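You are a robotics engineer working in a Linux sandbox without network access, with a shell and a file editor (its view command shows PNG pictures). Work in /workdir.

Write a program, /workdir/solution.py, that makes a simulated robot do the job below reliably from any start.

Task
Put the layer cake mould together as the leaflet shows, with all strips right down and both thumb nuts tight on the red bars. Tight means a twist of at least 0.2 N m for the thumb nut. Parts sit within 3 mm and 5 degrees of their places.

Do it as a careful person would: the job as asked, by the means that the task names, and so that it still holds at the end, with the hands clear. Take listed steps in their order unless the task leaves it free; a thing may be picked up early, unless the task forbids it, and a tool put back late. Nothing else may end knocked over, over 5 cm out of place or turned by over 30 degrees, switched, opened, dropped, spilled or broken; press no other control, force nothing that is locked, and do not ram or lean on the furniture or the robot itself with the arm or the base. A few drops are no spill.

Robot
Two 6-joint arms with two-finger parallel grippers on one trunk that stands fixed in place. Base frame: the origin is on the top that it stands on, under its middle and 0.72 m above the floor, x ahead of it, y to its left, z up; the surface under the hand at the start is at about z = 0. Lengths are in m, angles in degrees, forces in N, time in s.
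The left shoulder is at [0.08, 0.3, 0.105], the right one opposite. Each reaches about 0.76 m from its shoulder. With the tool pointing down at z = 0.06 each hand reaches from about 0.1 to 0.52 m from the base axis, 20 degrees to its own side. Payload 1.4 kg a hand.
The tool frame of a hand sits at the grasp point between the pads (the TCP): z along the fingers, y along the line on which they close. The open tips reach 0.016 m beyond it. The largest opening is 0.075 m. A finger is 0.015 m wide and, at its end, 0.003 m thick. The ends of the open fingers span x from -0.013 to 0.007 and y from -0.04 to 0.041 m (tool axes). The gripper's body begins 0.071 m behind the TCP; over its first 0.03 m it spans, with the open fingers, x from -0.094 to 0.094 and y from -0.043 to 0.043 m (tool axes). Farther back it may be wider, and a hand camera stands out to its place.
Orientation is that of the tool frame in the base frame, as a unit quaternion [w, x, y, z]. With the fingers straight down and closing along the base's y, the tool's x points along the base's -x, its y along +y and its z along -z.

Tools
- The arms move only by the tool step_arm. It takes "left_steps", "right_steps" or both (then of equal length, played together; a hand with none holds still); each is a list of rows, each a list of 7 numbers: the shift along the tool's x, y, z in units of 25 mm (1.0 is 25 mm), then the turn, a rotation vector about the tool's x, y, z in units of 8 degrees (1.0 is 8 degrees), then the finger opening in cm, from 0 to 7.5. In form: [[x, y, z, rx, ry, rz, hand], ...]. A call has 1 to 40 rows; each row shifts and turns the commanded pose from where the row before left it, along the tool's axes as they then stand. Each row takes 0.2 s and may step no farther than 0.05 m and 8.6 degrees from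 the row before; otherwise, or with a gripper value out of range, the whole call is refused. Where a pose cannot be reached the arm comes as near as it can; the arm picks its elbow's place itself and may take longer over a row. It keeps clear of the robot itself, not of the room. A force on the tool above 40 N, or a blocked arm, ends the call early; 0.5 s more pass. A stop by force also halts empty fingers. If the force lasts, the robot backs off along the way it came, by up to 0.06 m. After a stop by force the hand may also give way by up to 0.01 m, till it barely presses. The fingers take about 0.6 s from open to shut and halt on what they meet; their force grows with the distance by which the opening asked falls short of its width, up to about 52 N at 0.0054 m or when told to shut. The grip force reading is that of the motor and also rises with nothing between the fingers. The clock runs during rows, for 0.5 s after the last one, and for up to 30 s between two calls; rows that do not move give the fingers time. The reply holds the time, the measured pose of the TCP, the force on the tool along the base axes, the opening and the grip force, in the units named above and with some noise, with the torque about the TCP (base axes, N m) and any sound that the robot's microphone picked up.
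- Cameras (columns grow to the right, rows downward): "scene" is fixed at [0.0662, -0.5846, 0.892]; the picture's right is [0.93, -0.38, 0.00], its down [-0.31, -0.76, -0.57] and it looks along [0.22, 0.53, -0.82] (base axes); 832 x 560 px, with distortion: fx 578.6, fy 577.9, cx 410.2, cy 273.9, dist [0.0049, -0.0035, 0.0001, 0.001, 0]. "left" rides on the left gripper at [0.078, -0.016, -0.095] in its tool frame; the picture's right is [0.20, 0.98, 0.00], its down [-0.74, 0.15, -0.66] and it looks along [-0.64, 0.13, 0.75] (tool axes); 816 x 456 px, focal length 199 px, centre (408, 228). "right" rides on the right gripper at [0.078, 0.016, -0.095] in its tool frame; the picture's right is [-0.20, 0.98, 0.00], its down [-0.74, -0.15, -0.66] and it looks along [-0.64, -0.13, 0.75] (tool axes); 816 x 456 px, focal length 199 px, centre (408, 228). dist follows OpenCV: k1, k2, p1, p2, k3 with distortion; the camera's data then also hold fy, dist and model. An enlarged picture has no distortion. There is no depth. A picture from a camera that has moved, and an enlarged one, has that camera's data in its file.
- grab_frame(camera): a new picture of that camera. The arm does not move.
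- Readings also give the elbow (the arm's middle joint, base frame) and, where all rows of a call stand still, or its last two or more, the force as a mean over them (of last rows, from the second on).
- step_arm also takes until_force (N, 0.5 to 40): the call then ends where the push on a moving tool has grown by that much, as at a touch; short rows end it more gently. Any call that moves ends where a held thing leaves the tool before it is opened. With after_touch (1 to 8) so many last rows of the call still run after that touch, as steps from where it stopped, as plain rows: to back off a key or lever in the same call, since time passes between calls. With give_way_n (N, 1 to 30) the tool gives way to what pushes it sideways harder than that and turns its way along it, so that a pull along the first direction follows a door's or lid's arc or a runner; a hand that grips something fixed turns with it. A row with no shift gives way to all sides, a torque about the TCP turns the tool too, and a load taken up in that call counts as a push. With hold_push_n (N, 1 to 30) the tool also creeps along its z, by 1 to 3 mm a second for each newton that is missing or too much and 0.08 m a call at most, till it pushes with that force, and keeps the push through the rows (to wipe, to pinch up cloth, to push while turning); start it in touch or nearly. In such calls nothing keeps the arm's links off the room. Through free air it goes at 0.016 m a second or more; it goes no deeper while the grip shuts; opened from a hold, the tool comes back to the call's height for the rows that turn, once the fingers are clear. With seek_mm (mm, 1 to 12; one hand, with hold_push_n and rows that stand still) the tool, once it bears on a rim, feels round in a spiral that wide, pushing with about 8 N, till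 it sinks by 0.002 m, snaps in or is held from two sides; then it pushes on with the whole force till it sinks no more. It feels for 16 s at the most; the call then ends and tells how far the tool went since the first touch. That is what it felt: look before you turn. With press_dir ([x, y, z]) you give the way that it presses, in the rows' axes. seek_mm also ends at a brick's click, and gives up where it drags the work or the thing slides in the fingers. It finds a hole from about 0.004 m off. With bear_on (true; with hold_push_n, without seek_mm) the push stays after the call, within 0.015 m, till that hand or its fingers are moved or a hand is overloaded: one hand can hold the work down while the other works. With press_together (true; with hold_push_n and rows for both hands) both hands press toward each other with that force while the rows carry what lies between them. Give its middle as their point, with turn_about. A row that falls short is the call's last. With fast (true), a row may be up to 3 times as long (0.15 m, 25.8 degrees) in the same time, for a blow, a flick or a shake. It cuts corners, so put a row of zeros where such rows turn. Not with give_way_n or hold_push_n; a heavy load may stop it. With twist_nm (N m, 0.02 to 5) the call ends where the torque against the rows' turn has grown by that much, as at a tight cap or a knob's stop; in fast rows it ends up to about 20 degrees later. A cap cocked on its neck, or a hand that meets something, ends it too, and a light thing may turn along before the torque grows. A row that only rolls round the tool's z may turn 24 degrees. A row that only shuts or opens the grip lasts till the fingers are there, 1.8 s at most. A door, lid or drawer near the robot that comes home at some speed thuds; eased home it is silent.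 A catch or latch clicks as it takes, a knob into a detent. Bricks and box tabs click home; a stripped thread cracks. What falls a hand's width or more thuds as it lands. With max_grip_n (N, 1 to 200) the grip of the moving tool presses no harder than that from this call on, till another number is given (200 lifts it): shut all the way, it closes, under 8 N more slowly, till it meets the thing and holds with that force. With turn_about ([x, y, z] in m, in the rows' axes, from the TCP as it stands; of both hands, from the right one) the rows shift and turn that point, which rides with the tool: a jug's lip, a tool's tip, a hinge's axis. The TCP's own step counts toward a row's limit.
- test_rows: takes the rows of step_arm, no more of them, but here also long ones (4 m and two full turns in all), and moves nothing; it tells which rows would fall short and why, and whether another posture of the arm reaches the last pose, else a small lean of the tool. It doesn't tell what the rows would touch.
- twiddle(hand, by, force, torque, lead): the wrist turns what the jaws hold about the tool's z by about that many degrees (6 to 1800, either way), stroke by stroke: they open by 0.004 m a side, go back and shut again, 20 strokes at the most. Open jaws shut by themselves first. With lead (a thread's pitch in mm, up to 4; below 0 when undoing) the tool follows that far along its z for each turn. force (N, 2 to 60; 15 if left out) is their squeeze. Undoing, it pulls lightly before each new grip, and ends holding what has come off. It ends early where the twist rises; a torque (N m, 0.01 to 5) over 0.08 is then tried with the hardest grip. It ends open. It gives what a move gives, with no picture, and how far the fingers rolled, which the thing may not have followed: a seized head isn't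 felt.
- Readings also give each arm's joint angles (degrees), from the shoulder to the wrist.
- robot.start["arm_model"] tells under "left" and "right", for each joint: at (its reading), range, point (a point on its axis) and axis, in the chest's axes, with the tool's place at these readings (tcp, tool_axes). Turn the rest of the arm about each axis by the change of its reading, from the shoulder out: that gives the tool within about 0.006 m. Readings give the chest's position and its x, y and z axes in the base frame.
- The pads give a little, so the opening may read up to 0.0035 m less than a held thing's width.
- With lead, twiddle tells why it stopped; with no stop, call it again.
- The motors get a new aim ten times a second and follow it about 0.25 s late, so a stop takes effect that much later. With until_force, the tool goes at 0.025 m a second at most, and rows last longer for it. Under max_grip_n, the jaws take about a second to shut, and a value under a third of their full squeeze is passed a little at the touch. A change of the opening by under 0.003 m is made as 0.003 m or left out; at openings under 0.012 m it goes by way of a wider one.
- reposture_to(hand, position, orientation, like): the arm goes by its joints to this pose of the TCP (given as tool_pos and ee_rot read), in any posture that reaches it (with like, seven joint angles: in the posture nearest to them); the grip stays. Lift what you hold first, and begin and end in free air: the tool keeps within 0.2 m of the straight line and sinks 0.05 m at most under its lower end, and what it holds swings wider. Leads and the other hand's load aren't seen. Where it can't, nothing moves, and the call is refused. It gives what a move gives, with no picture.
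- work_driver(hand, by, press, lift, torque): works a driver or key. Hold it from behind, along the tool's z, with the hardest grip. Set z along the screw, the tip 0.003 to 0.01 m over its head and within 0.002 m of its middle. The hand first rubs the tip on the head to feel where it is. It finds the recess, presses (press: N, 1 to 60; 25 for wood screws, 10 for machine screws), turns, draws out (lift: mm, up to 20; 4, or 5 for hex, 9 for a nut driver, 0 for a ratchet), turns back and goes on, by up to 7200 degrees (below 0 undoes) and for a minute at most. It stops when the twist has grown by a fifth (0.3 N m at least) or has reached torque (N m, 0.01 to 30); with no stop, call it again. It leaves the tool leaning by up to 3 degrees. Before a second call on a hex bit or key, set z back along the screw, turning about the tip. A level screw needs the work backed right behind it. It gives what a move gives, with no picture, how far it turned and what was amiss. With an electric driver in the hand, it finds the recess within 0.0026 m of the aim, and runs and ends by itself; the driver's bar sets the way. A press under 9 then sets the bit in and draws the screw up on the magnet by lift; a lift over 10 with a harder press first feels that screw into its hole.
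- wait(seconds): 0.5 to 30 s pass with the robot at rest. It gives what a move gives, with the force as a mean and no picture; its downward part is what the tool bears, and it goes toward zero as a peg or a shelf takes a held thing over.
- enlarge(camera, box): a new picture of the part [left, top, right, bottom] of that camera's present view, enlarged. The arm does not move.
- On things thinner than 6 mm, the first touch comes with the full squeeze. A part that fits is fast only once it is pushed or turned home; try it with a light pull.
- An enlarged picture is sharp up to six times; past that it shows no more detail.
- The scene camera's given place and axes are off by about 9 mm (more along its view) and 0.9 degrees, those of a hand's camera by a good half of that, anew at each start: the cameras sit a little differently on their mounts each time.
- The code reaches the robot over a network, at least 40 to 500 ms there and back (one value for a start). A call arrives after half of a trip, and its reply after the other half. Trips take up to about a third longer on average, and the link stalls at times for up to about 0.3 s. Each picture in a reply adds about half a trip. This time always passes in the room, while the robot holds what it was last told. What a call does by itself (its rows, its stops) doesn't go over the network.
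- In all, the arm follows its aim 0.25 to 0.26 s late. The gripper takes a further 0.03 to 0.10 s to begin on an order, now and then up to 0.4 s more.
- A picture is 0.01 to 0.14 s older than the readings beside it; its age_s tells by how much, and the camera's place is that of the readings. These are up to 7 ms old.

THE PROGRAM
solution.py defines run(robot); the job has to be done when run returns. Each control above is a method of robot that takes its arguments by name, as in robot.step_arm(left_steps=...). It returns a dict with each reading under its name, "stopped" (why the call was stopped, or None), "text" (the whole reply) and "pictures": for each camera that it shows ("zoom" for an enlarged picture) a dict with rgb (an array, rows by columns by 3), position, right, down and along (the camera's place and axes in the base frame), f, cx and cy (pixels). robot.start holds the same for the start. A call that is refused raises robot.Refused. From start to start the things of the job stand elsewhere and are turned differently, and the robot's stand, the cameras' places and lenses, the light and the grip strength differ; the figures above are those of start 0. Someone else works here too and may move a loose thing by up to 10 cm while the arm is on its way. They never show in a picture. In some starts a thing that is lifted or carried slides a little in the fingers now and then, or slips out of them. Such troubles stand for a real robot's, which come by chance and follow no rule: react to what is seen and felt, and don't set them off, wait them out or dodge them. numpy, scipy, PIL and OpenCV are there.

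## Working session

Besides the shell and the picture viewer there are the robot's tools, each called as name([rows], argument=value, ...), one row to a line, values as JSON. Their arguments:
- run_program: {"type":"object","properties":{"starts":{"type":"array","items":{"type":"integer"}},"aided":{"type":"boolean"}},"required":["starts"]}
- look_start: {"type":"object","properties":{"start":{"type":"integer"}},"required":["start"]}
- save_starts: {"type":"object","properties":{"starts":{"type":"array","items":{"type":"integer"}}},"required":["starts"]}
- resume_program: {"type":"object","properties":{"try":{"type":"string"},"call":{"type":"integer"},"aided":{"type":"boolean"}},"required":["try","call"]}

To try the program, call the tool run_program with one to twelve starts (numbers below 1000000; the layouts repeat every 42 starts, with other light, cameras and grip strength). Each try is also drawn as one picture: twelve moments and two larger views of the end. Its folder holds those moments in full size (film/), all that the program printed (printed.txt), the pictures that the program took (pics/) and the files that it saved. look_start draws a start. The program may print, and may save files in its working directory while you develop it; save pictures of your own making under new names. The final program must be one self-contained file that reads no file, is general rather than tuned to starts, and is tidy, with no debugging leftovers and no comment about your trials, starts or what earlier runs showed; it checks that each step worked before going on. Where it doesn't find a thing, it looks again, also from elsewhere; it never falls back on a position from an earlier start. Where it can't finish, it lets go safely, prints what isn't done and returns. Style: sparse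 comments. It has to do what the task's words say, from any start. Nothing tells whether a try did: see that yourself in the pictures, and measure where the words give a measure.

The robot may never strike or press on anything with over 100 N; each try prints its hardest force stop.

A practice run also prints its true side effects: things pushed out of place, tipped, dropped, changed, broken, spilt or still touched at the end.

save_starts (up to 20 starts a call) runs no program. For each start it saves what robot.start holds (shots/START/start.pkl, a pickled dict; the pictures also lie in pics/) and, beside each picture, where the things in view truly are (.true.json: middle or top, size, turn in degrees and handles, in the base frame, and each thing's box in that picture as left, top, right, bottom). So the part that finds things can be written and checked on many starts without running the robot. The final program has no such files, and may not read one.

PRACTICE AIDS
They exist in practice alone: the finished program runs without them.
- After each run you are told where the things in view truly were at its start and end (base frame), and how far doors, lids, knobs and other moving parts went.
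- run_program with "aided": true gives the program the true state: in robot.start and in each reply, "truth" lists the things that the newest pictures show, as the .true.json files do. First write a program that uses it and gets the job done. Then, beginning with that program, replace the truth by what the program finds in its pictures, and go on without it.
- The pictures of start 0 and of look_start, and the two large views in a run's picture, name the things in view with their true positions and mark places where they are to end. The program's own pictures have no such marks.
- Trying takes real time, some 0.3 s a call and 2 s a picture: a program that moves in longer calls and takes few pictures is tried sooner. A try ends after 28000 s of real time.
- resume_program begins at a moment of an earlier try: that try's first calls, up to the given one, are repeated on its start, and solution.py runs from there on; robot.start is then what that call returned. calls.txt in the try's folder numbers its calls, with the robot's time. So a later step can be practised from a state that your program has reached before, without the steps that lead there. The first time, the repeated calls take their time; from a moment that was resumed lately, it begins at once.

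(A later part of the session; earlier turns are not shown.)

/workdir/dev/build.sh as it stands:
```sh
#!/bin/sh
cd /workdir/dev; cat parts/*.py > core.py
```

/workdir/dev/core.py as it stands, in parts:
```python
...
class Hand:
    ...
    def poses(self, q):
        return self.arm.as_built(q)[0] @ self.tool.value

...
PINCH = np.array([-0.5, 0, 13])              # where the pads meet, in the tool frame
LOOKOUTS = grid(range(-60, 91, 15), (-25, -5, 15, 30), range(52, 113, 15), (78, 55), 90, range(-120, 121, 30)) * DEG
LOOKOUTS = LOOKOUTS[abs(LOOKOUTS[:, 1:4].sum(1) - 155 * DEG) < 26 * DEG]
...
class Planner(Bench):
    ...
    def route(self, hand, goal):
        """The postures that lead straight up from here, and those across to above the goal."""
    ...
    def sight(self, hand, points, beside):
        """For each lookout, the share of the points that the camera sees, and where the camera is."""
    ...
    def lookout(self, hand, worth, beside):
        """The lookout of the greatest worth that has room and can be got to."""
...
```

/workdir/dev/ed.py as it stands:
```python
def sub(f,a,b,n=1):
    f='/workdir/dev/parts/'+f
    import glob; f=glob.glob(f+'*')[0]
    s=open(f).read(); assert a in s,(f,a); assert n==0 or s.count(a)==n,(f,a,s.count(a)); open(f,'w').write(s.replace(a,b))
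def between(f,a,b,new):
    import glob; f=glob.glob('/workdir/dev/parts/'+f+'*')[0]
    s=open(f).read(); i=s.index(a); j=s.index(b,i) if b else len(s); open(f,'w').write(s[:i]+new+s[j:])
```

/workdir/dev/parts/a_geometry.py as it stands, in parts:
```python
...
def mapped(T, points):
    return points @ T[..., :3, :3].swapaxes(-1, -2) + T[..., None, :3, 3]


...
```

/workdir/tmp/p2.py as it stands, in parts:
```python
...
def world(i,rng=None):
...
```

run_program(starts=[1,5,7,14,17,18], aided=true)

```text
start 1: the program ran to its end; ended at 23 s after 17 calls; force stops 0; side effects: none; picture: runs/033_start1/film.png
truly, at the start (base frame, m): mould base plate middle [0.31, -0.134, 0.039], turned -8.0 degrees; long mould strip middle [0.288, 0.138, 0.031], turned -96.0 degrees; long mould strip middle [0.328, 0.134, 0.031], turned -96.0 degrees; long mould strip middle [0.368, 0.13, 0.031], turned -96.0 degrees; long mould strip middle [0.408, 0.126, 0.031], turned -96.0 degrees; cross mould strip middle [0.198, -0.384, 0.029], turned -113.0 degrees; cross mould strip middle [0.235, -0.4, 0.029], turned -113.0 degrees; cross mould strip middle [0.271, -0.416, 0.029], turned -113.0 degrees; clamp bar middle [0.398, -0.345, 0.008], turned -102.0 degrees; clamp bar middle [0.492, -0.415, 0.008], turned -85.0 degrees; thumb nut middle [0.509, -0.077, 0.008], turned 79.0 degrees; thumb nut middle [0.604, 0.133, 0.008], turned 49.0 degrees; cross strip holder middle [0.235, -0.4, 0.011], turned -113.0 degrees; long strip holder middle [0.348, 0.132, 0.011], turned -96.0 degrees
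truly, at the end (base frame, m): mould base plate middle [0.31, -0.134, 0.039], turned -8.0 degrees; long mould strip middle [0.288, 0.138, 0.031], turned -96.0 degrees; long mould strip middle [0.328, 0.134, 0.031], turned -96.0 degrees; long mould strip middle [0.368, 0.13, 0.031], turned -96.0 degrees; long mould strip middle [0.408, 0.126, 0.031], turned -96.0 degrees; cross mould strip middle [0.198, -0.384, 0.029], turned -113.0 degrees; cross mould strip middle [0.235, -0.4, 0.029], turned -113.0 degrees; cross mould strip middle [0.271, -0.416, 0.029], turned -113.0 degrees; clamp bar middle [0.398, -0.345, 0.008], turned -102.0 degrees; clamp bar middle [0.492, -0.415, 0.008], turned -85.0 degrees; thumb nut middle [0.509, -0.077, 0.008], turned 79.0 degrees; thumb nut middle [0.604, 0.133, 0.008], turned 49.0 degrees; cross strip holder middle [0.235, -0.4, 0.011], turned -113.0 degrees; long strip holder middle [0.348, 0.132, 0.011], turned -96.0 degrees
core.Trouble: the left arm was held up
calls 16 pics 5 clock 23.4 real 26 cpu 8

start 5: the program ran to its end; ended at 31 s after 17 calls; force stops 0; side effects: none; picture: runs/033_start5/film.png
truly, at the start (base frame, m): mould base plate middle [0.181, 0.094, 0.039], turned -177.0 degrees; long mould strip middle [0.254, 0.387, 0.031], turned -117.0 degrees; long mould strip middle [0.289, 0.369, 0.031], turned -117.0 degrees; long mould strip middle [0.325, 0.351, 0.031], turned -117.0 degrees; long mould strip middle [0.361, 0.333, 0.031], turned -117.0 degrees; cross mould strip middle [0.148, -0.14, 0.029], turned -75.0 degrees; cross mould strip middle [0.187, -0.13, 0.029], turned -75.0 degrees; cross mould strip middle [0.225, -0.119, 0.029], turned -75.0 degrees; clamp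 bar middle [0.402, -0.262, 0.008], turned 75.0 degrees; clamp bar middle [0.447, -0.102, 0.008], turned 13.0 degrees; thumb nut middle [0.414, 0.032, 0.008], turned -125.0 degrees; thumb nut middle [0.502, 0.325, 0.008], turned 27.0 degrees; long strip holder middle [0.307, 0.36, 0.011], turned -117.0 degrees; cross strip holder middle [0.187, -0.13, 0.011], turned -75.0 degrees; sieve middle [0.67, -0.39, 0.046], turned -100.0 degrees; leaflet middle [0.682, 0.039, 0.133], turned -87.0 degrees
truly, at the end (base frame, m): mould base plate middle [0.181, 0.094, 0.039], turned -177.0 degrees; long mould strip middle [0.254, 0.387, 0.031], turned -117.0 degrees; long mould strip middle [0.289, 0.369, 0.031], turned -117.0 degrees; long mould strip middle [0.325, 0.351, 0.031], turned -117.0 degrees; long mould strip middle [0.361, 0.333, 0.031], turned -117.0 degrees; cross mould strip middle [0.148, -0.14, 0.029], turned -75.0 degrees; cross mould strip middle [0.187, -0.13, 0.029], turned -75.0 degrees; cross mould strip middle [0.225, -0.119, 0.029], turned -75.0 degrees; clamp bar middle [0.402, -0.262, 0.008], turned 75.0 degrees; clamp bar middle [0.447, -0.102, 0.008], turned 13.0 degrees; thumb nut middle [0.414, 0.032, 0.008], turned -125.0 degrees; thumb nut middle [0.502, 0.325, 0.008], turned 27.0 degrees; cross strip holder middle [0.187, -0.13, 0.011], turned -75.0 degrees; long strip holder middle [0.307, 0.36, 0.011], turned -117.0 degrees
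core.Trouble: the left arm was held up
calls 16 pics 5 clock 30.5 real 29 cpu 7

start 7: the program ran to its end; ended at 31 s after 17 calls; force stops 0; side effects: none; picture: runs/033_start7/film.png
truly, at the start (base frame, m): mould base plate middle [0.361, -0.202, 0.039], turned -175.0 degrees; long mould strip middle [0.126, 0.09, 0.031], turned -94.0 degrees; long mould strip middle [0.166, 0.087, 0.031], turned -94.0 degrees; long mould strip middle [0.206, 0.085, 0.031], turned -94.0 degrees; long mould strip middle [0.246, 0.082, 0.031], turned -94.0 degrees; cross mould strip middle [0.245, -0.441, 0.029], turned -102.0 degrees; cross mould strip middle [0.284, -0.449, 0.029], turned -102.0 degrees; cross mould strip middle [0.323, -0.457, 0.029], turned -102.0 degrees; clamp bar middle [0.397, -0.441, 0.008], turned -91.0 degrees; clamp bar middle [0.46, -0.43, 0.008], turned -81.0 degrees; thumb nut middle [0.476, -0.05, 0.008], turned 27.0 degrees; thumb nut middle [0.45, 0.059, 0.008], turned 169.0 degrees; cross strip holder middle [0.284, -0.449, 0.011], turned -102.0 degrees; leaflet middle [0.635, -0.138, 0.133], turned -85.0 degrees; long strip holder middle [0.186, 0.086, 0.011], turned -94.0 degrees; sieve middle [0.67, -0.59, 0.046], turned -100.0 degrees
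truly, at the end (base frame, m): mould base plate middle [0.361, -0.202, 0.039], turned -175.0 degrees; long mould strip middle [0.126, 0.09, 0.031], turned -94.0 degrees; long mould strip middle [0.166, 0.087, 0.031], turned -94.0 degrees; long mould strip middle [0.206, 0.085, 0.031], turned -94.0 degrees; long mould strip middle [0.246, 0.082, 0.031], turned -94.0 degrees; cross mould strip middle [0.245, -0.441, 0.029], turned -102.0 degrees; cross mould strip middle [0.284, -0.449, 0.029], turned -102.0 degrees; cross mould strip middle [0.323, -0.457, 0.029], turned -102.0 degrees; clamp bar middle [0.397, -0.441, 0.008], turned -91.0 degrees; clamp bar middle [0.46, -0.43, 0.008], turned -81.0 degrees; thumb nut middle [0.476, -0.05, 0.008], turned 27.0 degrees; thumb nut middle [0.45, 0.059, 0.008], turned 169.0 degrees; cross strip holder middle [0.284, -0.449, 0.011], turned -102.0 degrees; long strip holder middle [0.186, 0.086, 0.011], turned -94.0 degrees
core.Trouble: the left arm was held up
calls 16 pics 5 clock 30.4 real 32 cpu 9

start 14: the program ran to its end; ended at 22 s after 14 calls; force stops 0; side effects: none; picture: runs/033_start14/film.png
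truly, at the start (base frame, m): mould base plate middle [0.399, -0.067, 0.039], turned 174.0 degrees; long mould strip middle [0.196, 0.228, 0.031], turned -94.0 degrees; long mould strip middle [0.236, 0.225, 0.031], turned -94.0 degrees; long mould strip middle [0.275, 0.222, 0.031], turned -94.0 degrees; long mould strip middle [0.315, 0.219, 0.031], turned -94.0 degrees; cross mould strip middle [0.204, -0.349, 0.029], turned -80.0 degrees; cross mould strip middle [0.243, -0.342, 0.029], turned -80.0 degrees; cross mould strip middle [0.282, -0.335, 0.029], turned -80.0 degrees; clamp bar middle [0.38, -0.319, 0.008], turned -104.0 degrees; clamp bar middle [0.475, -0.285, 0.008], turned -83.0 degrees; thumb nut middle [0.405, 0.073, 0.008], turned -81.0 degrees; thumb nut middle [0.505, 0.093, 0.008], turned 65.0 degrees; long strip holder middle [0.255, 0.224, 0.011], turned -94.0 degrees; cross strip holder middle [0.243, -0.342, 0.011], turned -80.0 degrees; sieve middle [0.67, -0.49, 0.046], turned -100.0 degrees; leaflet middle [0.68, -0.066, 0.133], turned -86.0 degrees
truly, at the end (base frame, m): mould base plate middle [0.399, -0.067, 0.039], turned 174.0 degrees; long mould strip middle [0.196, 0.228, 0.031], turned -94.0 degrees; long mould strip middle [0.236, 0.225, 0.031], turned -94.0 degrees; long mould strip middle [0.275, 0.222, 0.031], turned -94.0 degrees; long mould strip middle [0.315, 0.219, 0.031], turned -94.0 degrees; cross mould strip middle [0.204, -0.349, 0.029], turned -80.0 degrees; cross mould strip middle [0.243, -0.342, 0.029], turned -80.0 degrees; cross mould strip middle [0.282, -0.335, 0.029], turned -80.0 degrees; clamp bar middle [0.38, -0.319, 0.008], turned -104.0 degrees; clamp bar middle [0.475, -0.285, 0.008],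 turned -83.0 degrees; thumb nut middle [0.405, 0.073, 0.008], turned -81.0 degrees; thumb nut middle [0.505, 0.093, 0.008], turned 65.0 degrees; cross strip holder middle [0.243, -0.342, 0.011], turned -80.0 degrees; long strip holder middle [0.255, 0.224, 0.011], turned -94.0 degrees
core.Trouble: the left arm was held up
calls 13 pics 4 clock 22.1 real 21 cpu 5

start 17: the program ran to its end; ended at 20 s after 14 calls; force stops 0; side effects: none; picture: runs/033_start17/film.png
truly, at the start (base frame, m): mould base plate middle [0.313, 0.028, 0.039], turned -84.0 degrees; long mould strip middle [0.18, 0.346, 0.031], turned -78.0 degrees; long mould strip middle [0.219, 0.355, 0.031], turned -78.0 degrees; long mould strip middle [0.258, 0.363, 0.031], turned -78.0 degrees; long mould strip middle [0.297, 0.372, 0.031], turned -78.0 degrees; cross mould strip middle [0.183, -0.213, 0.029], turned -109.0 degrees; cross mould strip middle [0.221, -0.226, 0.029], turned -109.0 degrees; cross mould strip middle [0.258, -0.24, 0.029], turned -109.0 degrees; clamp bar middle [0.386, -0.256, 0.008], turned -95.0 degrees; clamp bar middle [0.512, -0.278, 0.008], turned -93.0 degrees; thumb nut middle [0.53, 0.276, 0.008], turned -128.0 degrees; thumb nut middle [0.37, 0.232, 0.008], turned -84.0 degrees; long strip holder middle [0.239, 0.359, 0.011], turned -78.0 degrees; cross strip holder middle [0.221, -0.226, 0.011], turned -109.0 degrees; sieve middle [0.67, -0.39, 0.046], turned -100.0 degrees; leaflet middle [0.681, 0.047, 0.133], turned -89.0 degrees
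truly, at the end (base frame, m): mould base plate middle [0.313, 0.028, 0.039], turned -84.0 degrees; long mould strip middle [0.18, 0.346, 0.031], turned -78.0 degrees; long mould strip middle [0.219, 0.355, 0.031], turned -78.0 degrees; long mould strip middle [0.258, 0.363, 0.031], turned -78.0 degrees; long mould strip middle [0.297, 0.372, 0.031], turned -78.0 degrees; cross mould strip middle [0.183, -0.213, 0.029], turned -109.0 degrees; cross mould strip middle [0.221, -0.226, 0.029], turned -109.0 degrees; cross mould strip middle [0.258, -0.24, 0.029], turned -109.0 degrees; clamp bar middle [0.386, -0.256, 0.008], turned -95.0 degrees; clamp bar middle [0.512, -0.278, 0.008], turned -93.0 degrees; thumb nut middle [0.53, 0.276, 0.008], turned -128.0 degrees; thumb nut middle [0.37, 0.232, 0.008], turned -84.0 degrees; cross strip holder middle [0.221, -0.226, 0.011], turned -109.0 degrees; long strip holder middle [0.239, 0.359, 0.011], turned -78.0 degrees
core.Trouble: the left arm was held up
calls 13 pics 4 clock 19.8 real 20 cpu 5

start 18: the program ran to its end; ended at 23 s after 14 calls; force stops 0; side effects: none; picture: runs/033_start18/film.png
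truly, at the start (base frame, m): mould base plate middle [0.216, -0.104, 0.039], turned -148.0 degrees; long mould strip middle [0.191, 0.175, 0.031], turned -95.0 degrees; long mould strip middle [0.231, 0.171, 0.031], turned -95.0 degrees; long mould strip middle [0.27, 0.168, 0.031], turned -95.0 degrees; long mould strip middle [0.31, 0.165, 0.031], turned -95.0 degrees; cross mould strip middle [0.218, -0.361, 0.029], turned -107.0 degrees; cross mould strip middle [0.257, -0.372, 0.029], turned -107.0 degrees; cross mould strip middle [0.295, -0.384, 0.029], turned -107.0 degrees; clamp bar middle [0.398, -0.271, 0.008], turned -87.0 degrees; clamp bar middle [0.479, -0.354, 0.008], turned -95.0 degrees; thumb nut middle [0.474, 0.0, 0.008], turned -66.0 degrees; thumb nut middle [0.515, 0.299, 0.008], turned 109.0 degrees; cross strip holder middle [0.257, -0.372, 0.011], turned -107.0 degrees; long strip holder middle [0.25, 0.17, 0.011], turned -95.0 degrees; leaflet middle [0.652, -0.095, 0.133], turned -89.0 degrees; sieve middle [0.67, -0.54, 0.046], turned -100.0 degrees
truly, at the end (base frame, m): mould base plate middle [0.216, -0.104, 0.039], turned -148.0 degrees; long mould strip middle [0.191, 0.175, 0.031], turned -95.0 degrees; long mould strip middle [0.231, 0.171, 0.031], turned -95.0 degrees; long mould strip middle [0.27, 0.168, 0.031], turned -95.0 degrees; long mould strip middle [0.31, 0.165, 0.031], turned -95.0 degrees; cross mould strip middle [0.218, -0.361, 0.029], turned -107.0 degrees; cross mould strip middle [0.257, -0.372, 0.029], turned -107.0 degrees; cross mould strip middle [0.295, -0.384, 0.029], turned -107.0 degrees; clamp bar middle [0.398, -0.271, 0.008], turned -87.0 degrees; clamp bar middle [0.479, -0.354, 0.008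], turned -95.0 degrees; thumb nut middle [0.474, 0.0, 0.008], turned -66.0 degrees; thumb nut middle [0.515, 0.299, 0.008], turned 109.0 degrees; cross strip holder middle [0.257, -0.372, 0.011], turned -107.0 degrees; long strip holder middle [0.25, 0.17, 0.011], turned -95.0 degrees
core.Trouble: the left arm was held up
calls 13 pics 4 clock 22.7 real 21 cpu 5
```

```bash
cd /workdir/runs; for s in 1 14 17; do echo == $s; cut -c1-220 033_start$s/log.txt | tail -32; done
```

```text
== 1
Traceback (most recent call last):
  File "/workdir/dev/harness.py", line 124, in start
    try: body(tap)
         ~~~~^^^^^
  File "solution.py", line 5, in body
    Job(robot).assemble()
    ~~~~~~~~~~~~~~~~~~~^^
  File "/workdir/dev/core.py", line 1514, in assemble
    self.survey()
    ~~~~~~~~~~~^^
  File "/workdir/dev/harness.py", line 65, in g
    r=f(self,*a,**k)
  File "/workdir/dev/core.py", line 1300, in survey
    for view in self.tour(hand, mapped(place, PLATE.patches[0][0]), 4):
                ~~~~~~~~~^^^^^^^^^^^^^^^^^^^^^^^^^^^^^^^^^^^^^^^^^^^^^
  File "/workdir/dev/core.py", line 1271, in tour
    self.travel(hand, used[-1])
    ~~~~~~~~~~~^^^^^^^^^^^^^^^^
  File "/workdir/dev/core.py", line 1241, in travel
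    hand.swing(q)
    ~~~~~~~~~~^^^
  File "/workdir/dev/harness.py", line 65, in g
    r=f(self,*a,**k)
  File "/workdir/dev/core.py", line 796, in swing
    self.follow([q])
    ~~~~~~~~~~~^^^^^
  File "/workdir/dev/harness.py", line 65, in g
    r=f(self,*a,**k)
  File "/workdir/dev/core.py", line 767, in follow
    raise Trouble(f"the {self.side} arm was held up")
core.Trouble: the left arm was held up

== 14
Traceback (most recent call last):
  File "/workdir/dev/harness.py", line 124, in start
    try: body(tap)
         ~~~~^^^^^
  File "solution.py", line 5, in body
    Job(robot).assemble()
    ~~~~~~~~~~~~~~~~~~~^^
  File "/workdir/dev/core.py", line 1514, in assemble
    self.survey()
    ~~~~~~~~~~~^^
  File "/workdir/dev/harness.py", line 65, in g
    r=f(self,*a,**k)
  File "/workdir/dev/core.py", line 1300, in survey
    for view in self.tour(hand, mapped(place, PLATE.patches[0][0]), 4):
                ~~~~~~~~~^^^^^^^^^^^^^^^^^^^^^^^^^^^^^^^^^^^^^^^^^^^^^
  File "/workdir/dev/core.py", line 1271, in tour
    self.travel(hand, used[-1])
    ~~~~~~~~~~~^^^^^^^^^^^^^^^^
  File "/workdir/dev/core.py", line 1241, in travel
    hand.swing(q)
    ~~~~~~~~~~^^^
  File "/workdir/dev/harness.py", line 65, in g
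    r=f(self,*a,**k)
  File "/workdir/dev/core.py", line 796, in swing
    self.follow([q])
    ~~~~~~~~~~~^^^^^
  File "/workdir/dev/harness.py", line 65, in g
    r=f(self,*a,**k)
  File "/workdir/dev/core.py", line 767, in follow
    raise Trouble(f"the {self.side} arm was held up")
core.Trouble: the left arm was held up

== 17
Traceback (most recent call last):
  File "/workdir/dev/harness.py", line 124, in start
    try: body(tap)
         ~~~~^^^^^
  File "solution.py", line 5, in body
    Job(robot).assemble()
    ~~~~~~~~~~~~~~~~~~~^^
  File "/workdir/dev/core.py", line 1514, in assemble
    self.survey()
    ~~~~~~~~~~~^^
  File "/workdir/dev/harness.py", line 65, in g
    r=f(self,*a,**k)
  File "/workdir/dev/core.py", line 1300, in survey
    for view in self.tour(hand, mapped(place, PLATE.patches[0][0]), 4):
                ~~~~~~~~~^^^^^^^^^^^^^^^^^^^^^^^^^^^^^^^^^^^^^^^^^^^^^
  File "/workdir/dev/core.py", line 1271, in tour
    self.travel(hand, used[-1])
    ~~~~~~~~~~~^^^^^^^^^^^^^^^^
  File "/workdir/dev/core.py", line 1241, in travel
    hand.swing(q)
    ~~~~~~~~~~^^^
  File "/workdir/dev/harness.py", line 65, in g
    r=f(self,*a,**k)
  File "/workdir/dev/core.py", line 796, in swing
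    self.follow([q])
    ~~~~~~~~~~~^^^^^
  File "/workdir/dev/harness.py", line 65, in g
    r=f(self,*a,**k)
  File "/workdir/dev/core.py", line 767, in follow
    raise Trouble(f"the {self.side} arm was held up")
core.Trouble: the left arm was held up
```

```bash
cd /workdir/runs; for s in 1 5 14 17 18; do echo == $s; grep -E "swing|follow|REFUSED|TEXT" 033_start$s/log.txt | cut -c1-330 | tail -7; done; diff <(sed -n '/^def cheap/,$p' /workdir/dev/parts_v1/g_plan.py | tail -45) <(tail -45 /workdir/dev/parts/g_plan.py) | head -80
```

```text
== 1
[  14   17.5]   follow left miss [ 0.09  0.11 -0.03 -0.04  0.5  -0.  ] [ 0.23 -1.03 -0.43  0.45 -0.03 -0.07] F [ 0.2 -0.3  2.3] gap 75.0
[  15   17.5] REFUSED reposture_to it found no way there; nothing moved
  File "/workdir/dev/core.py", line 792, in swing
    hand.swing(q)
  File "/workdir/dev/core.py", line 796, in swing
    self.follow([q])
  File "/workdir/dev/core.py", line 767, in follow
== 5
[  14   22.1]   follow left miss [-0.1  -0.14  0.02 -0.06  0.    0.11] [-0.38 -0.56  0.79  0.18  0.05  0.2 ] F [1.3 0.3 2.6] gap 74.9
[  15   22.1] REFUSED reposture_to it found no way there; nothing moved
  File "/workdir/dev/core.py", line 792, in swing
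    hand.swing(q)
  File "/workdir/dev/core.py", line 796, in swing
    self.follow([q])
  File "/workdir/dev/core.py", line 767, in follow
== 14
[  11   14.7]   follow left miss [ 0.    0.09  0.17 -0.02 -0.1   0.1 ] [-0.7   0.83 -1.01 -0.2  -0.15  0.1 ] F [ 2.  -1.1  3.3] gap 75.0
[  12   14.7] REFUSED reposture_to it found no way there; nothing moved
  File "/workdir/dev/core.py", line 792, in swing
    hand.swing(q)
  File "/workdir/dev/core.py", line 796, in swing
    self.follow([q])
  File "/workdir/dev/core.py", line 767, in follow
== 17
[  11   12.8]   follow left miss [ 0.13  0.03  0.21 -0.12 -0.12  0.01] [-0.74  0.55 -0.94 -0.1  -0.2  -0.11] F [-0.4 -0.4 -2.9] gap 75.0
[  12   12.8] REFUSED reposture_to it found no way there; nothing moved
  File "/workdir/dev/core.py", line 792, in swing
    hand.swing(q)
  File "/workdir/dev/core.py", line 796, in swing
    self.follow([q])
  File "/workdir/dev/core.py", line 767, in follow
== 18
[  11   15.2]   follow left miss [-0.09  0.46 -0.29  0.14 -0.2   0.1 ] [ 0.51 -0.03 -1.02 -0.28 -0.19  0.18] F [ 2.  -1.1  3. ] gap 74.9
[  12   15.2] REFUSED reposture_to it found no way there; nothing moved
  File "/workdir/dev/core.py", line 792, in swing
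    hand.swing(q)
  File "/workdir/dev/core.py", line 796, in swing
    self.follow([q])
  File "/workdir/dev/core.py", line 767, in follow
1,5d0
<                     worth = length - abs(lean) / 5 + 2 * (hand is self.active)
<                     if length > 3 and worth > best[0]:
<                         best = worth, hand, grips[last + 1 - length:last + 1]
<         if not best[0]:
<             raise Trouble("no hand can turn the thumb nut")
18,19c13,14
<         floor = STUD_TOP + 8 + 2 * np.sqrt(hand.tool.doubt_from(None)[2, 2])
<         for height in range(110, 260, 15):
---
>         floor = STUD_TOP + 18 + 2 * np.sqrt(hand.tool.doubt_from(None)[2, 2])
>         for least, height in grid((10, 4), range(110, 260, 15)):
24c19
<                 if self.room(hand, across, hand.opening, floor=floor).min() > 10:
---
>                 if self.room(hand, across, hand.opening, floor=floor - least).min() > least:
28,33c23,26
<     def vantage(self, hand, points, used):
<         """A posture from which the hand's camera sees these points well, unlike those used."""
<         turn, shoulder, tilt, roll = grid(range(-60, 91, 15), (-20, 0, 20, 40), (8, 18, 30), range(-100, 101, 50)).T
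<         q = np.c_[turn, shoulder, 102 - shoulder - tilt,
<                   78 + 0 * turn, 90 + 0 * turn, roll] * DEG
<         local = mapped(inv(hand.poses(q) @ hand.camera.value), points)
---
>     def sight(self, hand, points, beside):
>         """For each lookout, the share of the points that the camera sees, and where the camera is."""
>         cameras = hand.poses(LOOKOUTS) @ hand.camera.value
>         local = mapped(inv(cameras), points)
35,44c28,34
<         seen = (abs(u) < 1.8) & (abs(v) < 1) & ((v < -0.25) | (abs(u) > 0.9))
<         worth = seen.mean(1) - norm(local.mean(1), axis=1) / 1500
<         for other in used:
<             worth -= 0.5 * np.exp(-(norm(q - other, axis=1) / (45 * DEG)) ** 2)
<         q = q[np.argsort(-worth)[:150]]
<         q = q[self.room(hand, q, hand.opening, floor=STUD_TOP) > 30]
<         if not len(q):
<             raise Trouble(f"the {hand.side} arm has no room to look from")
<         return q[0]
< 
---
>         seen = (abs(u) < 1.8) & (abs(v) < 1) & ((v < -0.25) | (abs(u) > v + 0.8))
>         eyes = cameras[:, None, :3, 3]
>         rays = points - eyes
>         for centre, radius in zip(*self.other(hand).spheres(beside)):
>             shares = np.clip(((centre - eyes) * rays).sum(-1) / (rays * rays).sum(-1), 0, 1)
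>             seen &= norm(eyes + shares[..., None] * rays - centre, axis=-1) > radius
>         return seen.mean(1), eyes[:, 0]
45a36,45
>     def lookout(self, hand, worth, beside):
>         """The lookout of the greatest worth that has room and can be got to."""
>         q = LOOKOUTS[np.argsort(-worth)[:400]]
>         for posture in (beside, self.other(hand).arm.q):
>             q = q[self.room(hand, q, hand.opening, floor=STUD_TOP, beside=posture) > 40]
>         for posture in q[:6]:
>             with suppress(Trouble):
>                 self.route(hand, posture)
>                 return posture
>         raise Trouble(f"the {hand.side} arm has no room to look from")
```

```bash
cd /workdir/runs; grep -vE "confirm|File|\^\^" 033_start14/log.txt | cut -c1-260 | head -30; cut -c1-400 033_start14/calls.txt | tail -8; for s in 1 5 17; do grep -E "swing" 033_start$s/log.txt | head -4| cut -c1-200; tail -3 033_start$s/calls.txt | cut -c1-400; done
```

```text
[   1    1.4]   follow left miss [-0.01  0.08 -0.36 -0.05 -0.07 -0.04] [ 1.65  0.11  0.79 -0.07  0.32 -0.03] F [4.3 0.3 1.5] gap 75.0
[   2    2.8]   swing left [-30. -25. 113.  75.  90.   0.] miss [-0.03  0.08 -0.01 -0.28 -0.57  0.39] sag [0. 0. 0. 0. 0. 0.]
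[   3    4.0]   follow left miss [ 0.19  0.09 -0.1  -0.08  0.11  0.1 ] [ 0.79  0.36  0.02  0.05  0.09 -0.09] F [-0.1 -0.9  1. ] gap 75.0
[   4    5.3]   follow right miss [-0.1   0.27 -0.14  0.11 -0.03 -0.05] [ 0.18  0.52 -0.86  0.02 -0.23 -0.05] F [4.  0.2 2.7] gap 75.0
[   5    6.7]   swing right [-30. -25. 113.  75.  90.   0.] miss [-0.21 -0.17  0.15  0.1  -1.09 -0.5 ] sag [0. 0. 0. 0. 0. 0.]
[   6    7.8]   follow right miss [-0.01  0.51 -0.25  0.13 -0.29 -0.  ] [ 0.68 -0.78 -0.53  0.28 -0.39 -0.01] F [ 2.1 -0.7  2.6] gap 75.0
[   9    7.8] fingers left True [ 0.37 -2.84 -1.23 -0.25 -0.19 -0.2 ]
[  10   13.5]   swing left [ 45. -25. 112.  55.  90. -30.] miss [ 0.26 -1.11  0.17 -0.12  0.23  0.09] sag [0. 0. 0. 0. 0. 0.]
[  11   14.7]   follow left miss [ 0.    0.09  0.17 -0.02 -0.1   0.1 ] [-0.7   0.83 -1.01 -0.2  -0.15  0.1 ] F [ 2.  -1.1  3.3] gap 75.0
[  12   14.7]   CONFIRM-NOT left cross strip holder blur 27.4 sup 0.35 chi 22 moved [ 0.  0.  0. -0. -0.  0.] c0.41/183 c0.37/194 c0.31/194 c0.31/128
[  12   14.7]   CONFIRM-NOT left clamp bar blur 23.4 sup 0.08 chi 2 moved [ 0.  0.  0.  0. -0.  0.] c0.08/238
[  12   14.7] REFUSED reposture_to it found no way there; nothing moved
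[  13   22.1] EXCEPTION Traceback (most recent call last):
    stopped = self.call("reposture_to", hand=self.side, position=(goal[:3, 3] / 1000).tolist(),
                        orientation=Rotation.from_matrix(goal[:3, :3]).as_quat(scalar_first=True).tolist(),
                        like=np.insert(command / DEG, 2, 0).tolist())
    reply = getattr(self.robot, control)(**arguments)
    try: r=f(**k)
Refused: it found no way there; nothing moved

During handling of the above exception, another exception occurred:

Traceback (most recent call last):
6 7.8 s step_arm
7 8.1 s grab_frame
8 10.2 s grab_frame
9 11.0 s enlarge
10 13.5 s reposture_to
11 14.7 s step_arm
12 14.8 s grab_frame
13 22.1 s step_arm
[   2    2.7]   swing left [-30. -25. 113.  75.  90.   0.] miss [ 0.11  0.03  0.11 -0.03 -0.51  0.  ] sag [0. 0. 0. 0. 0. 0.]
[   5    5.8]   swing right [-30. -25. 113.  75.  90.   0.] miss [ 0.18 -0.07 -0.09 -0.04  0.51  0.2 ] sag [0. 0. 0. 0. 0. 0.]
[  10   12.1]   swing left [ 75.  15.  67.  78.  90. -30.] miss [ 0.01  0.2  -0.25  0.45  0.49 -0.09] sag [0. 0. 0. 0. 0. 0.]
[  13   16.6]   swing left [ 45. -25. 112.  55.  90.   0.] miss [ 0.24  0.07 -0.04 -0.01 -0.23  0.31] sag [0. 0. 0. 0. 0. 0.]
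14 17.5 s step_arm
15 17.6 s grab_frame
16 23.4 s step_arm
[   2    3.0]   swing left [-30. -25. 113.  75.  90.   0.] miss [ 0.21  0.1   0.07 -0.32 -0.51  0.5 ] sag [0. 0. 0. 0. 0. 0.]
[   5    7.4]   swing right [-30. -25. 113.  75.  90.   0.] miss [ 0.12  0.09  0.03 -0.06 -0.61  0.  ] sag [0. 0. 0. 0. 0. 0.]
[  10   15.3]   swing left [ 45. -25.  97.  78.  90.  30.] miss [-0.08 -0.52  0.02  0.13  0.78 -0.2 ] sag [0. 0. 0. 0. 0. 0.]
[  13   20.9]   swing left [ 45.  -5.  97.  55.  90. -60.] miss [ 0.09  0.02  0.1  -0.21  0.11  0.1 ] sag [0. 0. 0. 0. 0. 0.]
14 22.1 s step_arm
15 22.5 s grab_frame
16 30.5 s step_arm
[   2    2.8]   swing left [-30. -25. 113.  75.  90.   0.] miss [-0.3  -0.1   0.05 -0.16 -0.6  -0.2 ] sag [0. 0. 0. 0. 0. 0.]
[   5    6.3]   swing right [-30. -25. 113.  75.  90.   0.] miss [-0.04 -0.29 -0.11 -0.22 -0.57  0.09] sag [0. 0. 0. 0. 0. 0.]
[  10   11.8]   swing left [ 45. -25.  97.  78.  90.  30.] miss [-0.1  -0.57 -0.27  0.49  0.2  -0.1 ] sag [0. 0. 0. 0. 0. 0.]
  File "/workdir/dev/core.py", line 792, in swing
11 12.8 s step_arm
12 12.9 s grab_frame
13 19.8 s step_arm
```

```bash
cd /workdir/tmp; cat > t1.py <<'E'
from p2 import *
B=world(14)
for h in B.hands: print(h.side,h.arm.low/DEG,h.arm.high/DEG)
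h=B.hands[0]
points=mapped(B.plate.world(), PLATE.patches[0][0])
used=[]
for _ in range(4):
    seen, eyes = B.sight(h, points, PARKED)
    worth = seen - norm(eyes - points.mean(0), axis=1) / 1500
    for posture in used:
        worth -= 0.4 * np.exp(-(norm(LOOKOUTS - posture, axis=1) / (50 * DEG)) ** 2)
    used.append(B.lookout(h, worth, PARKED))
    up,across=B.route(h,used[-1])
    print(used[-1]/DEG,h.poses(used[-1])[:3,3],[a/DEG for a in across])
    h.arm.q=used[-1]
E
python t1.py
```

```text
left [-143.  -83.   38.  -83.    7. -113.] [168. 113. 170.  83. 173. 113.]
right [-143.  -83.   38.  -83.    7. -113.] [168. 113. 170.  83. 173. 113.]
[ 60.  -5.  97.  55.  90. -30.] [250.34  14.   197.13] [array([ 60.,  -5.,  97.,  55.,  90., -30.])]
[ 45.  -5.  82.  78.  90. 120.] [276.01  30.01 273.09] [array([ 45.,  -5.,  82.,  78.,  90., 120.])]
[60. 15. 52. 78. 90. 30.] [239.36 -54.92 292.28] [array([60., 15., 52., 78., 90., 30.])]
[ 45.  15.  52.  78.  90. -60.] [376.84  36.8  301.48] [array([ 45.,  15.,  52.,  78.,  90., -60.])]
```

```bash
cd /workdir/dev; cat > /tmp/e.py <<'E'
from ed import *
sub('g','range(-120, 121, 30)','range(-105, 106, 30)')
E
PYTHONPATH=/workdir/dev python /tmp/e.py; ./build.sh; grep -n "LOOKOUTS =" core.py
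```

```text
987:LOOKOUTS = grid(range(-60, 91, 15), (-25, -5, 15, 30), range(52, 113, 15), (78, 55), 90, range(-105, 106, 30)) * DEG
988:LOOKOUTS = LOOKOUTS[abs(LOOKOUTS[:, 1:4].sum(1) - 155 * DEG) < 26 * DEG]
```

run_program(starts=[1,14], aided=true)

```text
start 1: the program ran to its end; ended at 916 s after 539 calls; force stops 0; side effects: none; picture: runs/034_start1/film.png
truly, at the start (base frame, m): mould base plate middle [0.31, -0.134, 0.039], turned -8.0 degrees; long mould strip middle [0.288, 0.138, 0.031], turned -96.0 degrees; long mould strip middle [0.328, 0.134, 0.031], turned -96.0 degrees; long mould strip middle [0.368, 0.13, 0.031], turned -96.0 degrees; long mould strip middle [0.408, 0.126, 0.031], turned -96.0 degrees; cross mould strip middle [0.198, -0.384, 0.029], turned -113.0 degrees; cross mould strip middle [0.235, -0.4, 0.029], turned -113.0 degrees; cross mould strip middle [0.271, -0.416, 0.029], turned -113.0 degrees; clamp bar middle [0.398, -0.345, 0.008], turned -102.0 degrees; clamp bar middle [0.492, -0.415, 0.008], turned -85.0 degrees; thumb nut middle [0.509, -0.077, 0.008], turned 79.0 degrees; thumb nut middle [0.604, 0.133, 0.008], turned 49.0 degrees; cross strip holder middle [0.235, -0.4, 0.011], turned -113.0 degrees; long strip holder middle [0.348, 0.132, 0.011], turned -96.0 degrees
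truly, at the end (base frame, m): mould base plate middle [0.309, -0.135, 0.039], turned -8.0 degrees; long mould strip middle [0.306, -0.157, 0.031], turned 172.0 degrees; long mould strip middle [0.3, -0.202, 0.031], turned 172.0 degrees; long mould strip middle [0.312, -0.113, 0.031], turned -8.0 degrees; long mould strip middle [0.318, -0.068, 0.031], turned -8.0 degrees; cross mould strip middle [0.364, -0.143, 0.033], turned 82.0 degrees; cross mould strip middle [0.308, -0.135, 0.033], turned 82.0 degrees; cross mould strip middle [0.254, -0.128, 0.033], turned 82.0 degrees; clamp bar middle [0.396, -0.147, 0.055], turned 82.0 degrees; clamp bar middle [0.222, -0.124, 0.055], turned 82.0 degrees; thumb nut middle [0.397, -0.147, 0.071], turned -148.0 degrees; thumb nut middle [0.222, -0.123, 0.071], turned -41.0 degrees; cross strip holder middle [0.234, -0.4, 0.011], turned -113.0 degrees; long strip holder middle [0.348, 0.132, 0.011], turned -96.0 degrees
calls 538 pics 163 clock 916.2 real 1394 cpu 172

start 14: the program ran to its end; ended at 890 s after 534 calls; force stops 0; side effects: chan bar is still touched; picture: runs/034_start14/film.png
truly, at the start (base frame, m): mould base plate middle [0.399, -0.067, 0.039], turned 174.0 degrees; long mould strip middle [0.196, 0.228, 0.031], turned -94.0 degrees; long mould strip middle [0.236, 0.225, 0.031], turned -94.0 degrees; long mould strip middle [0.275, 0.222, 0.031], turned -94.0 degrees; long mould strip middle [0.315, 0.219, 0.031], turned -94.0 degrees; cross mould strip middle [0.204, -0.349, 0.029], turned -80.0 degrees; cross mould strip middle [0.243, -0.342, 0.029], turned -80.0 degrees; cross mould strip middle [0.282, -0.335, 0.029], turned -80.0 degrees; clamp bar middle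 [0.38, -0.319, 0.008], turned -104.0 degrees; clamp bar middle [0.475, -0.285, 0.008], turned -83.0 degrees; thumb nut middle [0.405, 0.073, 0.008], turned -81.0 degrees; thumb nut middle [0.505, 0.093, 0.008], turned 65.0 degrees; long strip holder middle [0.255, 0.224, 0.011], turned -94.0 degrees; cross strip holder middle [0.243, -0.342, 0.011], turned -80.0 degrees; sieve middle [0.67, -0.49, 0.046], turned -100.0 degrees; leaflet middle [0.68, -0.066, 0.133], turned -86.0 degrees
truly, at the end (base frame, m): mould base plate middle [0.399, -0.067, 0.039], turned 173.0 degrees; long mould strip middle [0.391, -0.134, 0.031], turned 173.0 degrees; long mould strip middle [0.408, -0.001, 0.031], turned -7.0 degrees; long mould strip middle [0.397, -0.09, 0.031], turned -7.0 degrees; long mould strip middle [0.403, -0.045, 0.031], turned -7.0 degrees; cross mould strip middle [0.345, -0.061, 0.033], turned 83.0 degrees; cross mould strip middle [0.4, -0.068, 0.033], turned 83.0 degrees; cross mould strip middle [0.454, -0.074, 0.033], turned 83.0 degrees; clamp bar middle [0.488, -0.077, 0.055], turned -90.0 degrees; clamp bar middle [0.311, -0.058, 0.055], turned 83.0 degrees; thumb nut middle [0.487, -0.078, 0.071], turned -173.0 degrees; thumb nut middle [0.505, 0.093, 0.008], turned 65.0 degrees; cross strip holder middle [0.243, -0.342, 0.011], turned -80.0 degrees; leaflet middle [0.68, -0.066, 0.133], turned -86.0 degrees; long strip holder middle [0.255, 0.224, 0.011], turned -94.0 degrees
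core.Trouble: a thumb nut is not in its place
calls 534 pics 160 clock 890.1 real 1227 cpu 143
```

```bash
cd /workdir/runs; cat ../dev/sum.sh; ../dev/sum.sh 034 200 40; grep -E "plan|seen|released|PRINT|WIDE|stroke" 034_start14/log.txt | cut -c1-210 | tail -60
```

```text
#!/bin/sh
# usage: sum.sh NNN  -> unusual events of each run
for d in /workdir/runs/$1_start*; do echo "== $d $(tail -1 $d/printed.txt)"; grep -E "PRINT|TEXT|LATE|WIDE|WATCHER|TRUTH|UNKNOWN|EXC|REFUSED|Error|Trouble" $d/log.txt | grep -v "torque grew" | cut -c1-${2:-170} | head -${3:-14}; done
== /workdir/runs/034_start1 calls 538 pics 163 clock 916.2 real 1394 cpu 172
[  91  123.6]   TRACK-WIDE long strip moved [-0.18  0.08 -0.29  0.07  0.04 -0.08] 0.67/141 0.59/280
[ 119  163.2]   TRACK-WIDE long strip moved [-0.25  1.43 -0.3   1.95  0.08 -0.07] 0.69/144 0.60/324
[ 124  177.1]   TRACK-WIDE long strip moved [ 0.22 -0.72 -0.81 -0.77  0.08 -0.2 ] 0.70/142 0.62/237
[ 127  184.4]   TRACK-WIDE long strip moved [ 0.15 -0.38 -0.23 -0.55 -0.02  0.01] 0.70/142 0.62/234
[ 131  194.2]   TRACK-WIDE long strip moved [-0.33 -0.14 -0.33 -0.05  0.37 -0.04] 0.73/102 0.52/226
[ 136  202.9]   TRACK-WIDE long strip moved [-0.02 -0.03 -0.14  0.02  0.05 -0.02] 0.76/231 0.50/229
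[ 202  293.4]   TRACK-WIDE cross strip moved [-0.25 -0.55 -2.55 -0.7   0.3   0.13] 0.76/155 0.79/136
[ 357  506.8]   TRACK-WIDE thumb nut moved [-2.51 -0.02 -0.4  -0.31 -0.59  0.09] 0.77/66 0.40/28
[ 362  518.5]   TRACK-WIDE thumb nut moved [ 0.07  0.09 -0.08  0.12  0.08  0.06] 0.80/66 0.40/24
[ 365  525.4]   TRACK-WIDE thumb nut moved [-0.05  0.06 -0.02  0.11  0.05  0.05] 0.80/66 0.44/26
[ 369  533.8]   TRACK-WIDE thumb nut moved [-0.43 -0.01 -0.06 -0.26  2.38  0.02] 0.75/66 0.42/22
[ 449  722.4] REFUSED reposture_to it found no way there; nothing moved
== /workdir/runs/034_start14 calls 534 pics 160 clock 890.1 real 1227 cpu 143
[  71  110.5]   TRACK-WIDE long strip moved [-0.06 -0.06 -0.19  0.04  0.07 -0.06] 0.70/206 0.55/264
[ 131  206.2]   TRACK-WIDE long strip moved [ 0.08 -0.06 -0.17  0.14 -0.1   0.08] 0.67/104 0.60/241
[ 188  292.4]   TRACK-WIDE cross strip moved [-1.12  0.02 -2.53 -0.21 -0.08  0.15] 0.77/149 0.78/305
[ 492  823.7] PRINT Once more, as the fingers don't get down to the thumb nut
[ 499  835.0] PRINT Once more, as the fingers don't get down to the thumb nut
[ 506  845.8] PRINT Once more, as the fingers don't get down to the thumb nut
[ 513  857.1] PRINT Once more, as the fingers don't get down to the thumb nut
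[ 520  868.4] PRINT Once more, as the fingers don't get down to the thumb nut
[ 527  879.2] PRINT Once more, as the fingers don't get down to the thumb nut
[ 534  890.1] PRINT Once more, as the fingers don't get down to the thumb nut
[ 534  890.1] EXCEPTION Traceback (most recent call last):
    raise Trouble(f"a {part.shape.name} is not in its place")
core.Trouble: a thumb nut is not in its place
[ 103  162.8] released long strip off [ 0.62 -0.15 -0.13 -0.27 -0.2   0.11] F [-5.   7.5 -3.7] gap 20.0 truth [0.396, -0.089, 0.031] -7.0 0 [0.009, 0.053]
[ 103  162.8] plan long strip 1.41 left lean 10 [18.75  0.   43.72] to base plate [ 0.  22.5  9. ]
[ 131  206.2]   TRACK-WIDE long strip moved [ 0.08 -0.06 -0.17  0.14 -0.1   0.08] 0.67/104 0.60/241
[ 131  206.2] seen long strip off [ 0.09 -0.34 -0.1   0.32  0.11  0.18] F [ 0.9 -0.4  4.3] gap 4.2 truth [0.402, -0.044, 0.032] -7.0 1 [0.009, 0.055]
[ 136  215.9] released long strip off [-0.25 -0.04 -0.5  -0.35 -0.2   0.15] F [-6.4  6.  -2.6] gap 20.0 truth [0.402, -0.045, 0.031] -7.0 0 [0.009, 0.053]
[ 136  215.9] plan long strip 1.00 left lean 10 [18.75  0.   43.72] to base plate [ 0.  67.5  9. ]
[ 164  258.5] seen long strip off [0.51 0.3  0.94 0.15 0.04 0.03] F [ 5.9 -6.4  7.2] gap 4.0 truth [0.407, 0.0, 0.031] -7.0 0 [0.009, 0.053]
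[ 169  264.3] released long strip off [ 0.45  0.01  0.1  -0.23 -0.02  0.01] F [-2.2  1.4 -2.3] gap 20.0 truth [0.407, 0.0, 0.031] -7.0 0 [0.009, 0.053]
[ 169  264.3] plan cross strip 1.88 right lean 20 [-4.92  0.   41.04] to base plate [56.  0. 13.]
[ 188  292.4]   TRACK-WIDE cross strip moved [-1.12  0.02 -2.53 -0.21 -0.08  0.15] 0.77/149 0.78/305
[ 198  314.5] seen cross strip off [-0.37  0.14  0.14 -0.22 -0.15 -0.11] F [4.9 3.8 7.2] gap 4.0 truth [0.455, -0.074, 0.033] 83.0 0 [0.013, 0.053]
[ 203  320.5] released cross strip off [-0.43  0.01  0.15 -0.29 -0.   -0.13] F [-5.2 -1.5 -1.6] gap 20.0 truth [0.455, -0.074, 0.033] 83.0 0 [0.013, 0.053]
[ 203  320.5] plan cross strip 0.98 right lean 15 [-3.85  0.   41.43] to base plate [ 0.  0. 13.]
[ 232  364.6] seen cross strip off [-0.01 -0.36 -0.04 -0.03  0.01 -0.03] F [4.7 3.  6.8] gap 4.0 truth [0.4, -0.067, 0.033] 84.0 0 [0.013, 0.053]
[ 237  370.6] released cross strip off [-0.02 -0.43  0.06 -0.32  0.03 -0.05] F [-5.  -2.4 -3.6] gap 20.0 truth [0.4, -0.067, 0.033] 84.0 0 [0.013, 0.053]
[ 237  370.6] plan cross strip 0.69 right lean 10 [-2.75  0.   41.72] to base plate [-56.   0.  13.]
[ 267  416.6] seen cross strip off [-0.31 -1.34  0.63 -0.27 -0.27 -0.09] F [3.  3.5 6.8] gap 4.0 truth [0.345, -0.062, 0.033] 83.0 0 [0.013, 0.054]
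[ 272  422.8] released cross strip off [-0.29 -1.11  0.12 -0.35  0.04 -0.1 ] F [-0.9 -1.1 -2.6] gap 20.0 truth [0.345, -0.062, 0.033] 83.0 0 [0.013, 0.053]
[ 272  422.8] plan clamp bar 2.52 right lean 15 [-2.88  0.   19.69] to base plate [88.  0. 47.]
[ 303  468.3] seen clamp bar off [ 0.76 -0.46  0.66 -0.35 -0.18  0.4 ] F [5.1 1.5 6.2] gap 20.9 truth [0.488, -0.076, 0.055] -96.0 1 [0.047, 0.064]
[ 308  474.4] released clamp bar off [ 0.67 -0.45  0.36  0.12 -0.02  0.28] F [-0.6 -1.  -2. ] gap 38.1 truth [0.487, -0.076, 0.055] -96.0 0 [0.047, 0.063]
[ 308  474.4] plan clamp bar 0.68 right lean 5 [-1.63  0.   19.91] to base plate [-88.   0.  47.]
[ 337  518.0] seen clamp bar off [-0.93  0.21  0.1  -0.1   0.26 -0.03] F [-0.2  2.9  7.8] gap 20.9 truth [0.312, -0.058, 0.055] 84.0 0 [0.047, 0.063]
[ 342  524.3] released clamp bar off [-0.77  0.24  0.15 -0.45  0.18 -0.03] F [-0.1 -1.  -2.2] gap 38.1 truth [0.312, -0.058, 0.055] 84.0 0 [0.047, 0.063]
[ 342  524.3] plan thumb nut 2.71 right lean 25 [ 5.15 -2.97 18.57] to base plate [88.  0. 63.]
[ 370  570.0] seen thumb nut off [ 0.09  0.16  7.45  0.03 -1.03  0.32] F [6.8 3.9 3.8] gap 27.1 truth [0.487, -0.077, 0.078] -103.0 0 [0.07, 0.086]
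[ 375  576.1] released thumb nut off [ 0.06 -0.04  7.43 -0.09  0.08  0.36] F [-4.  -2.  -1.8] gap 44.0 truth [0.487, -0.077, 0.078] -103.0 0 [0.07, 0.086]
[ 375  576.1] plan stroke right 14 lean 30
[ 384  591.0] stroke thumb nut off [-0.11 -0.03  7.57 -0.09  0.08  0.36] F [-4.2 -0.7 -0.2] gap 44.0 truth [0.487, -0.077, 0.078] -103.0 0 [0.07, 0.086]
[ 390  604.5] stroke thumb nut off [-0.12 -0.02  7.14 -0.32  0.06  0.36] F [-7.8 -1.5 -0.9] gap 44.0 truth [0.487, -0.077, 0.078] 123.0 0 [0.07, 0.086]
[ 396  617.8] stroke thumb nut off [-0.16  0.01  6.35 -0.67  0.09  0.36] F [-1.7 -0.7  0.2] gap 44.2 truth [0.487, -0.077, 0.077] -11.0 0 [0.069, 0.085]
[ 402  631.1] stroke thumb nut off [-0.17  0.03  5.84 -1.05  0.09  0.36] F [-1.   0.6  0.2] gap 44.2 truth [0.487, -0.077, 0.077] -147.0 0 [0.069, 0.085]
[ 408  644.6] stroke thumb nut off [-0.17  0.06  5.34 -1.31  0.17  0.35] F [-2.8  0.4  0.9] gap 44.2 truth [0.487, -0.077, 0.077] 79.0 0 [0.069, 0.085]
[ 414  658.1] stroke thumb nut off [-0.14  0.08  4.85 -1.55  0.15  0.36] F [4.3 1.7 2.2] gap 44.2 truth [0.487, -0.077, 0.076] -57.0 0 [0.068, 0.084]
[ 419  668.9] stroke thumb nut off [-0.13  0.06  4.37 -1.5   0.12  0.36] F [-9.  -2.3 -2.4] gap 44.2 truth [0.487, -0.077, 0.076] 168.0 0 [0.068, 0.084]
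[ 424  680.2] stroke thumb nut off [-0.13  0.04  3.8  -1.62  0.11  0.36] F [-3.9 -0.9 -0.2] gap 44.2 truth [0.487, -0.077, 0.075] 34.0 0 [0.067, 0.083]
[ 429  690.9] stroke thumb nut off [-0.05  0.    3.37 -1.73  0.09  0.35] F [-9.5 -3.1 -2.4] gap 44.2 truth [0.487, -0.077, 0.075] -101.0 0 [0.067, 0.083]
[ 434  701.7] stroke thumb nut off [-0.07 -0.01  2.89 -1.71  0.11  0.35] F [-6.1 -2.  -0.6] gap 44.2 truth [0.487, -0.077, 0.074] 123.0 0 [0.066, 0.082]
[ 439  712.8] stroke thumb nut off [ 0.02 -0.05  2.53 -1.7   0.12  0.35] F [-14.2  -3.3  -3.7] gap 44.2 truth [0.487, -0.077, 0.074] -12.0 0 [0.066, 0.082]
[ 446  730.6] stroke thumb nut off [ 0.05 -0.05  1.75 -1.73  0.17  0.35] F [-2.7 -0.4  0.6] gap 44.4 truth [0.487, -0.078, 0.073] -145.0 0 [0.065, 0.081]
[ 452  744.6] stroke thumb nut off [ 0.13 -0.08  1.28 -1.79  0.23  0.35] F [-6.5 -0.9 -1.7] gap 44.2 truth [0.487, -0.078, 0.073] 79.0 0 [0.065, 0.081]
[ 457  755.5] stroke thumb nut off [ 0.04 -0.05  0.82 -1.83  0.26  0.35] F [4.  2.2 3.4] gap 44.0 truth [0.487, -0.078, 0.072] -56.0 0 [0.064, 0.08]
[ 462  766.2] stroke thumb nut off [-0.01 -0.01  0.36 -1.83  0.4   0.35] F [-6.3 -1.2 -0.2] gap 44.0 truth [0.487, -0.078, 0.072] 169.0 0 [0.064, 0.08]
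[ 467  777.0] stroke thumb nut off [ 0.01 -0.02 -0.05 -1.81  0.46  0.34] F [-7.8 -0.3 -1.8] gap 44.2 truth [0.487, -0.078, 0.071] 33.0 0 [0.063, 0.079]
[ 472  788.4] stroke thumb nut off [ 0.04 -0.05 -0.4  -1.75  0.47  0.34] F [-12.8  -3.3  -4.4] gap 44.2 truth [0.487, -0.078, 0.071] -100.0 0 [0.063, 0.079]
[ 478  800.2] stroke thumb nut off [ 0.11 -0.05 -0.72 -1.77  0.42  0.34] F [-12.3  -2.3  -3.7] gap 44.4 truth [0.487, -0.078, 0.071] -174.0 0 [0.063, 0.079]
[ 483  807.9] plan thumb nut 1.47 left lean 10 [-1.7   0.46 19.89] to base plate [-88.   0.  63.]
[ 492  823.7] PRINT Once more, as the fingers don't get down to the thumb nut
[ 492  823.7] plan thumb nut 1.43 left lean 10 [-1.7   0.46 19.89] to base plate [-88.   0.  63.]
[ 499  835.0] PRINT Once more, as the fingers don't get down to the thumb nut
[ 499  835.0] plan thumb nut 1.42 left lean 10 [-1.7   0.46 19.89] to base plate [-88.   0.  63.]
[ 506  845.8] PRINT Once more, as the fingers don't get down to the thumb nut
[ 506  845.8] plan thumb nut 1.42 left lean 10 [-1.7   0.46 19.89] to base plate [-88.   0.  63.]
[ 513  857.1] PRINT Once more, as the fingers don't get down to the thumb nut
[ 513  857.1] plan thumb nut 1.41 left lean 10 [-1.7   0.46 19.89] to base plate [-88.   0.  63.]
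[ 520  868.4] PRINT Once more, as the fingers don't get down to the thumb nut
[ 520  868.4] plan thumb nut 1.41 left lean 10 [-1.7   0.46 19.89] to base plate [-88.   0.  63.]
[ 527  879.2] PRINT Once more, as the fingers don't get down to the thumb nut
[ 527  879.2] plan thumb nut 1.41 left lean 10 [-1.7   0.46 19.89] to base plate [-88.   0.  63.]
[ 534  890.1] PRINT Once more, as the fingers don't get down to the thumb nut
```

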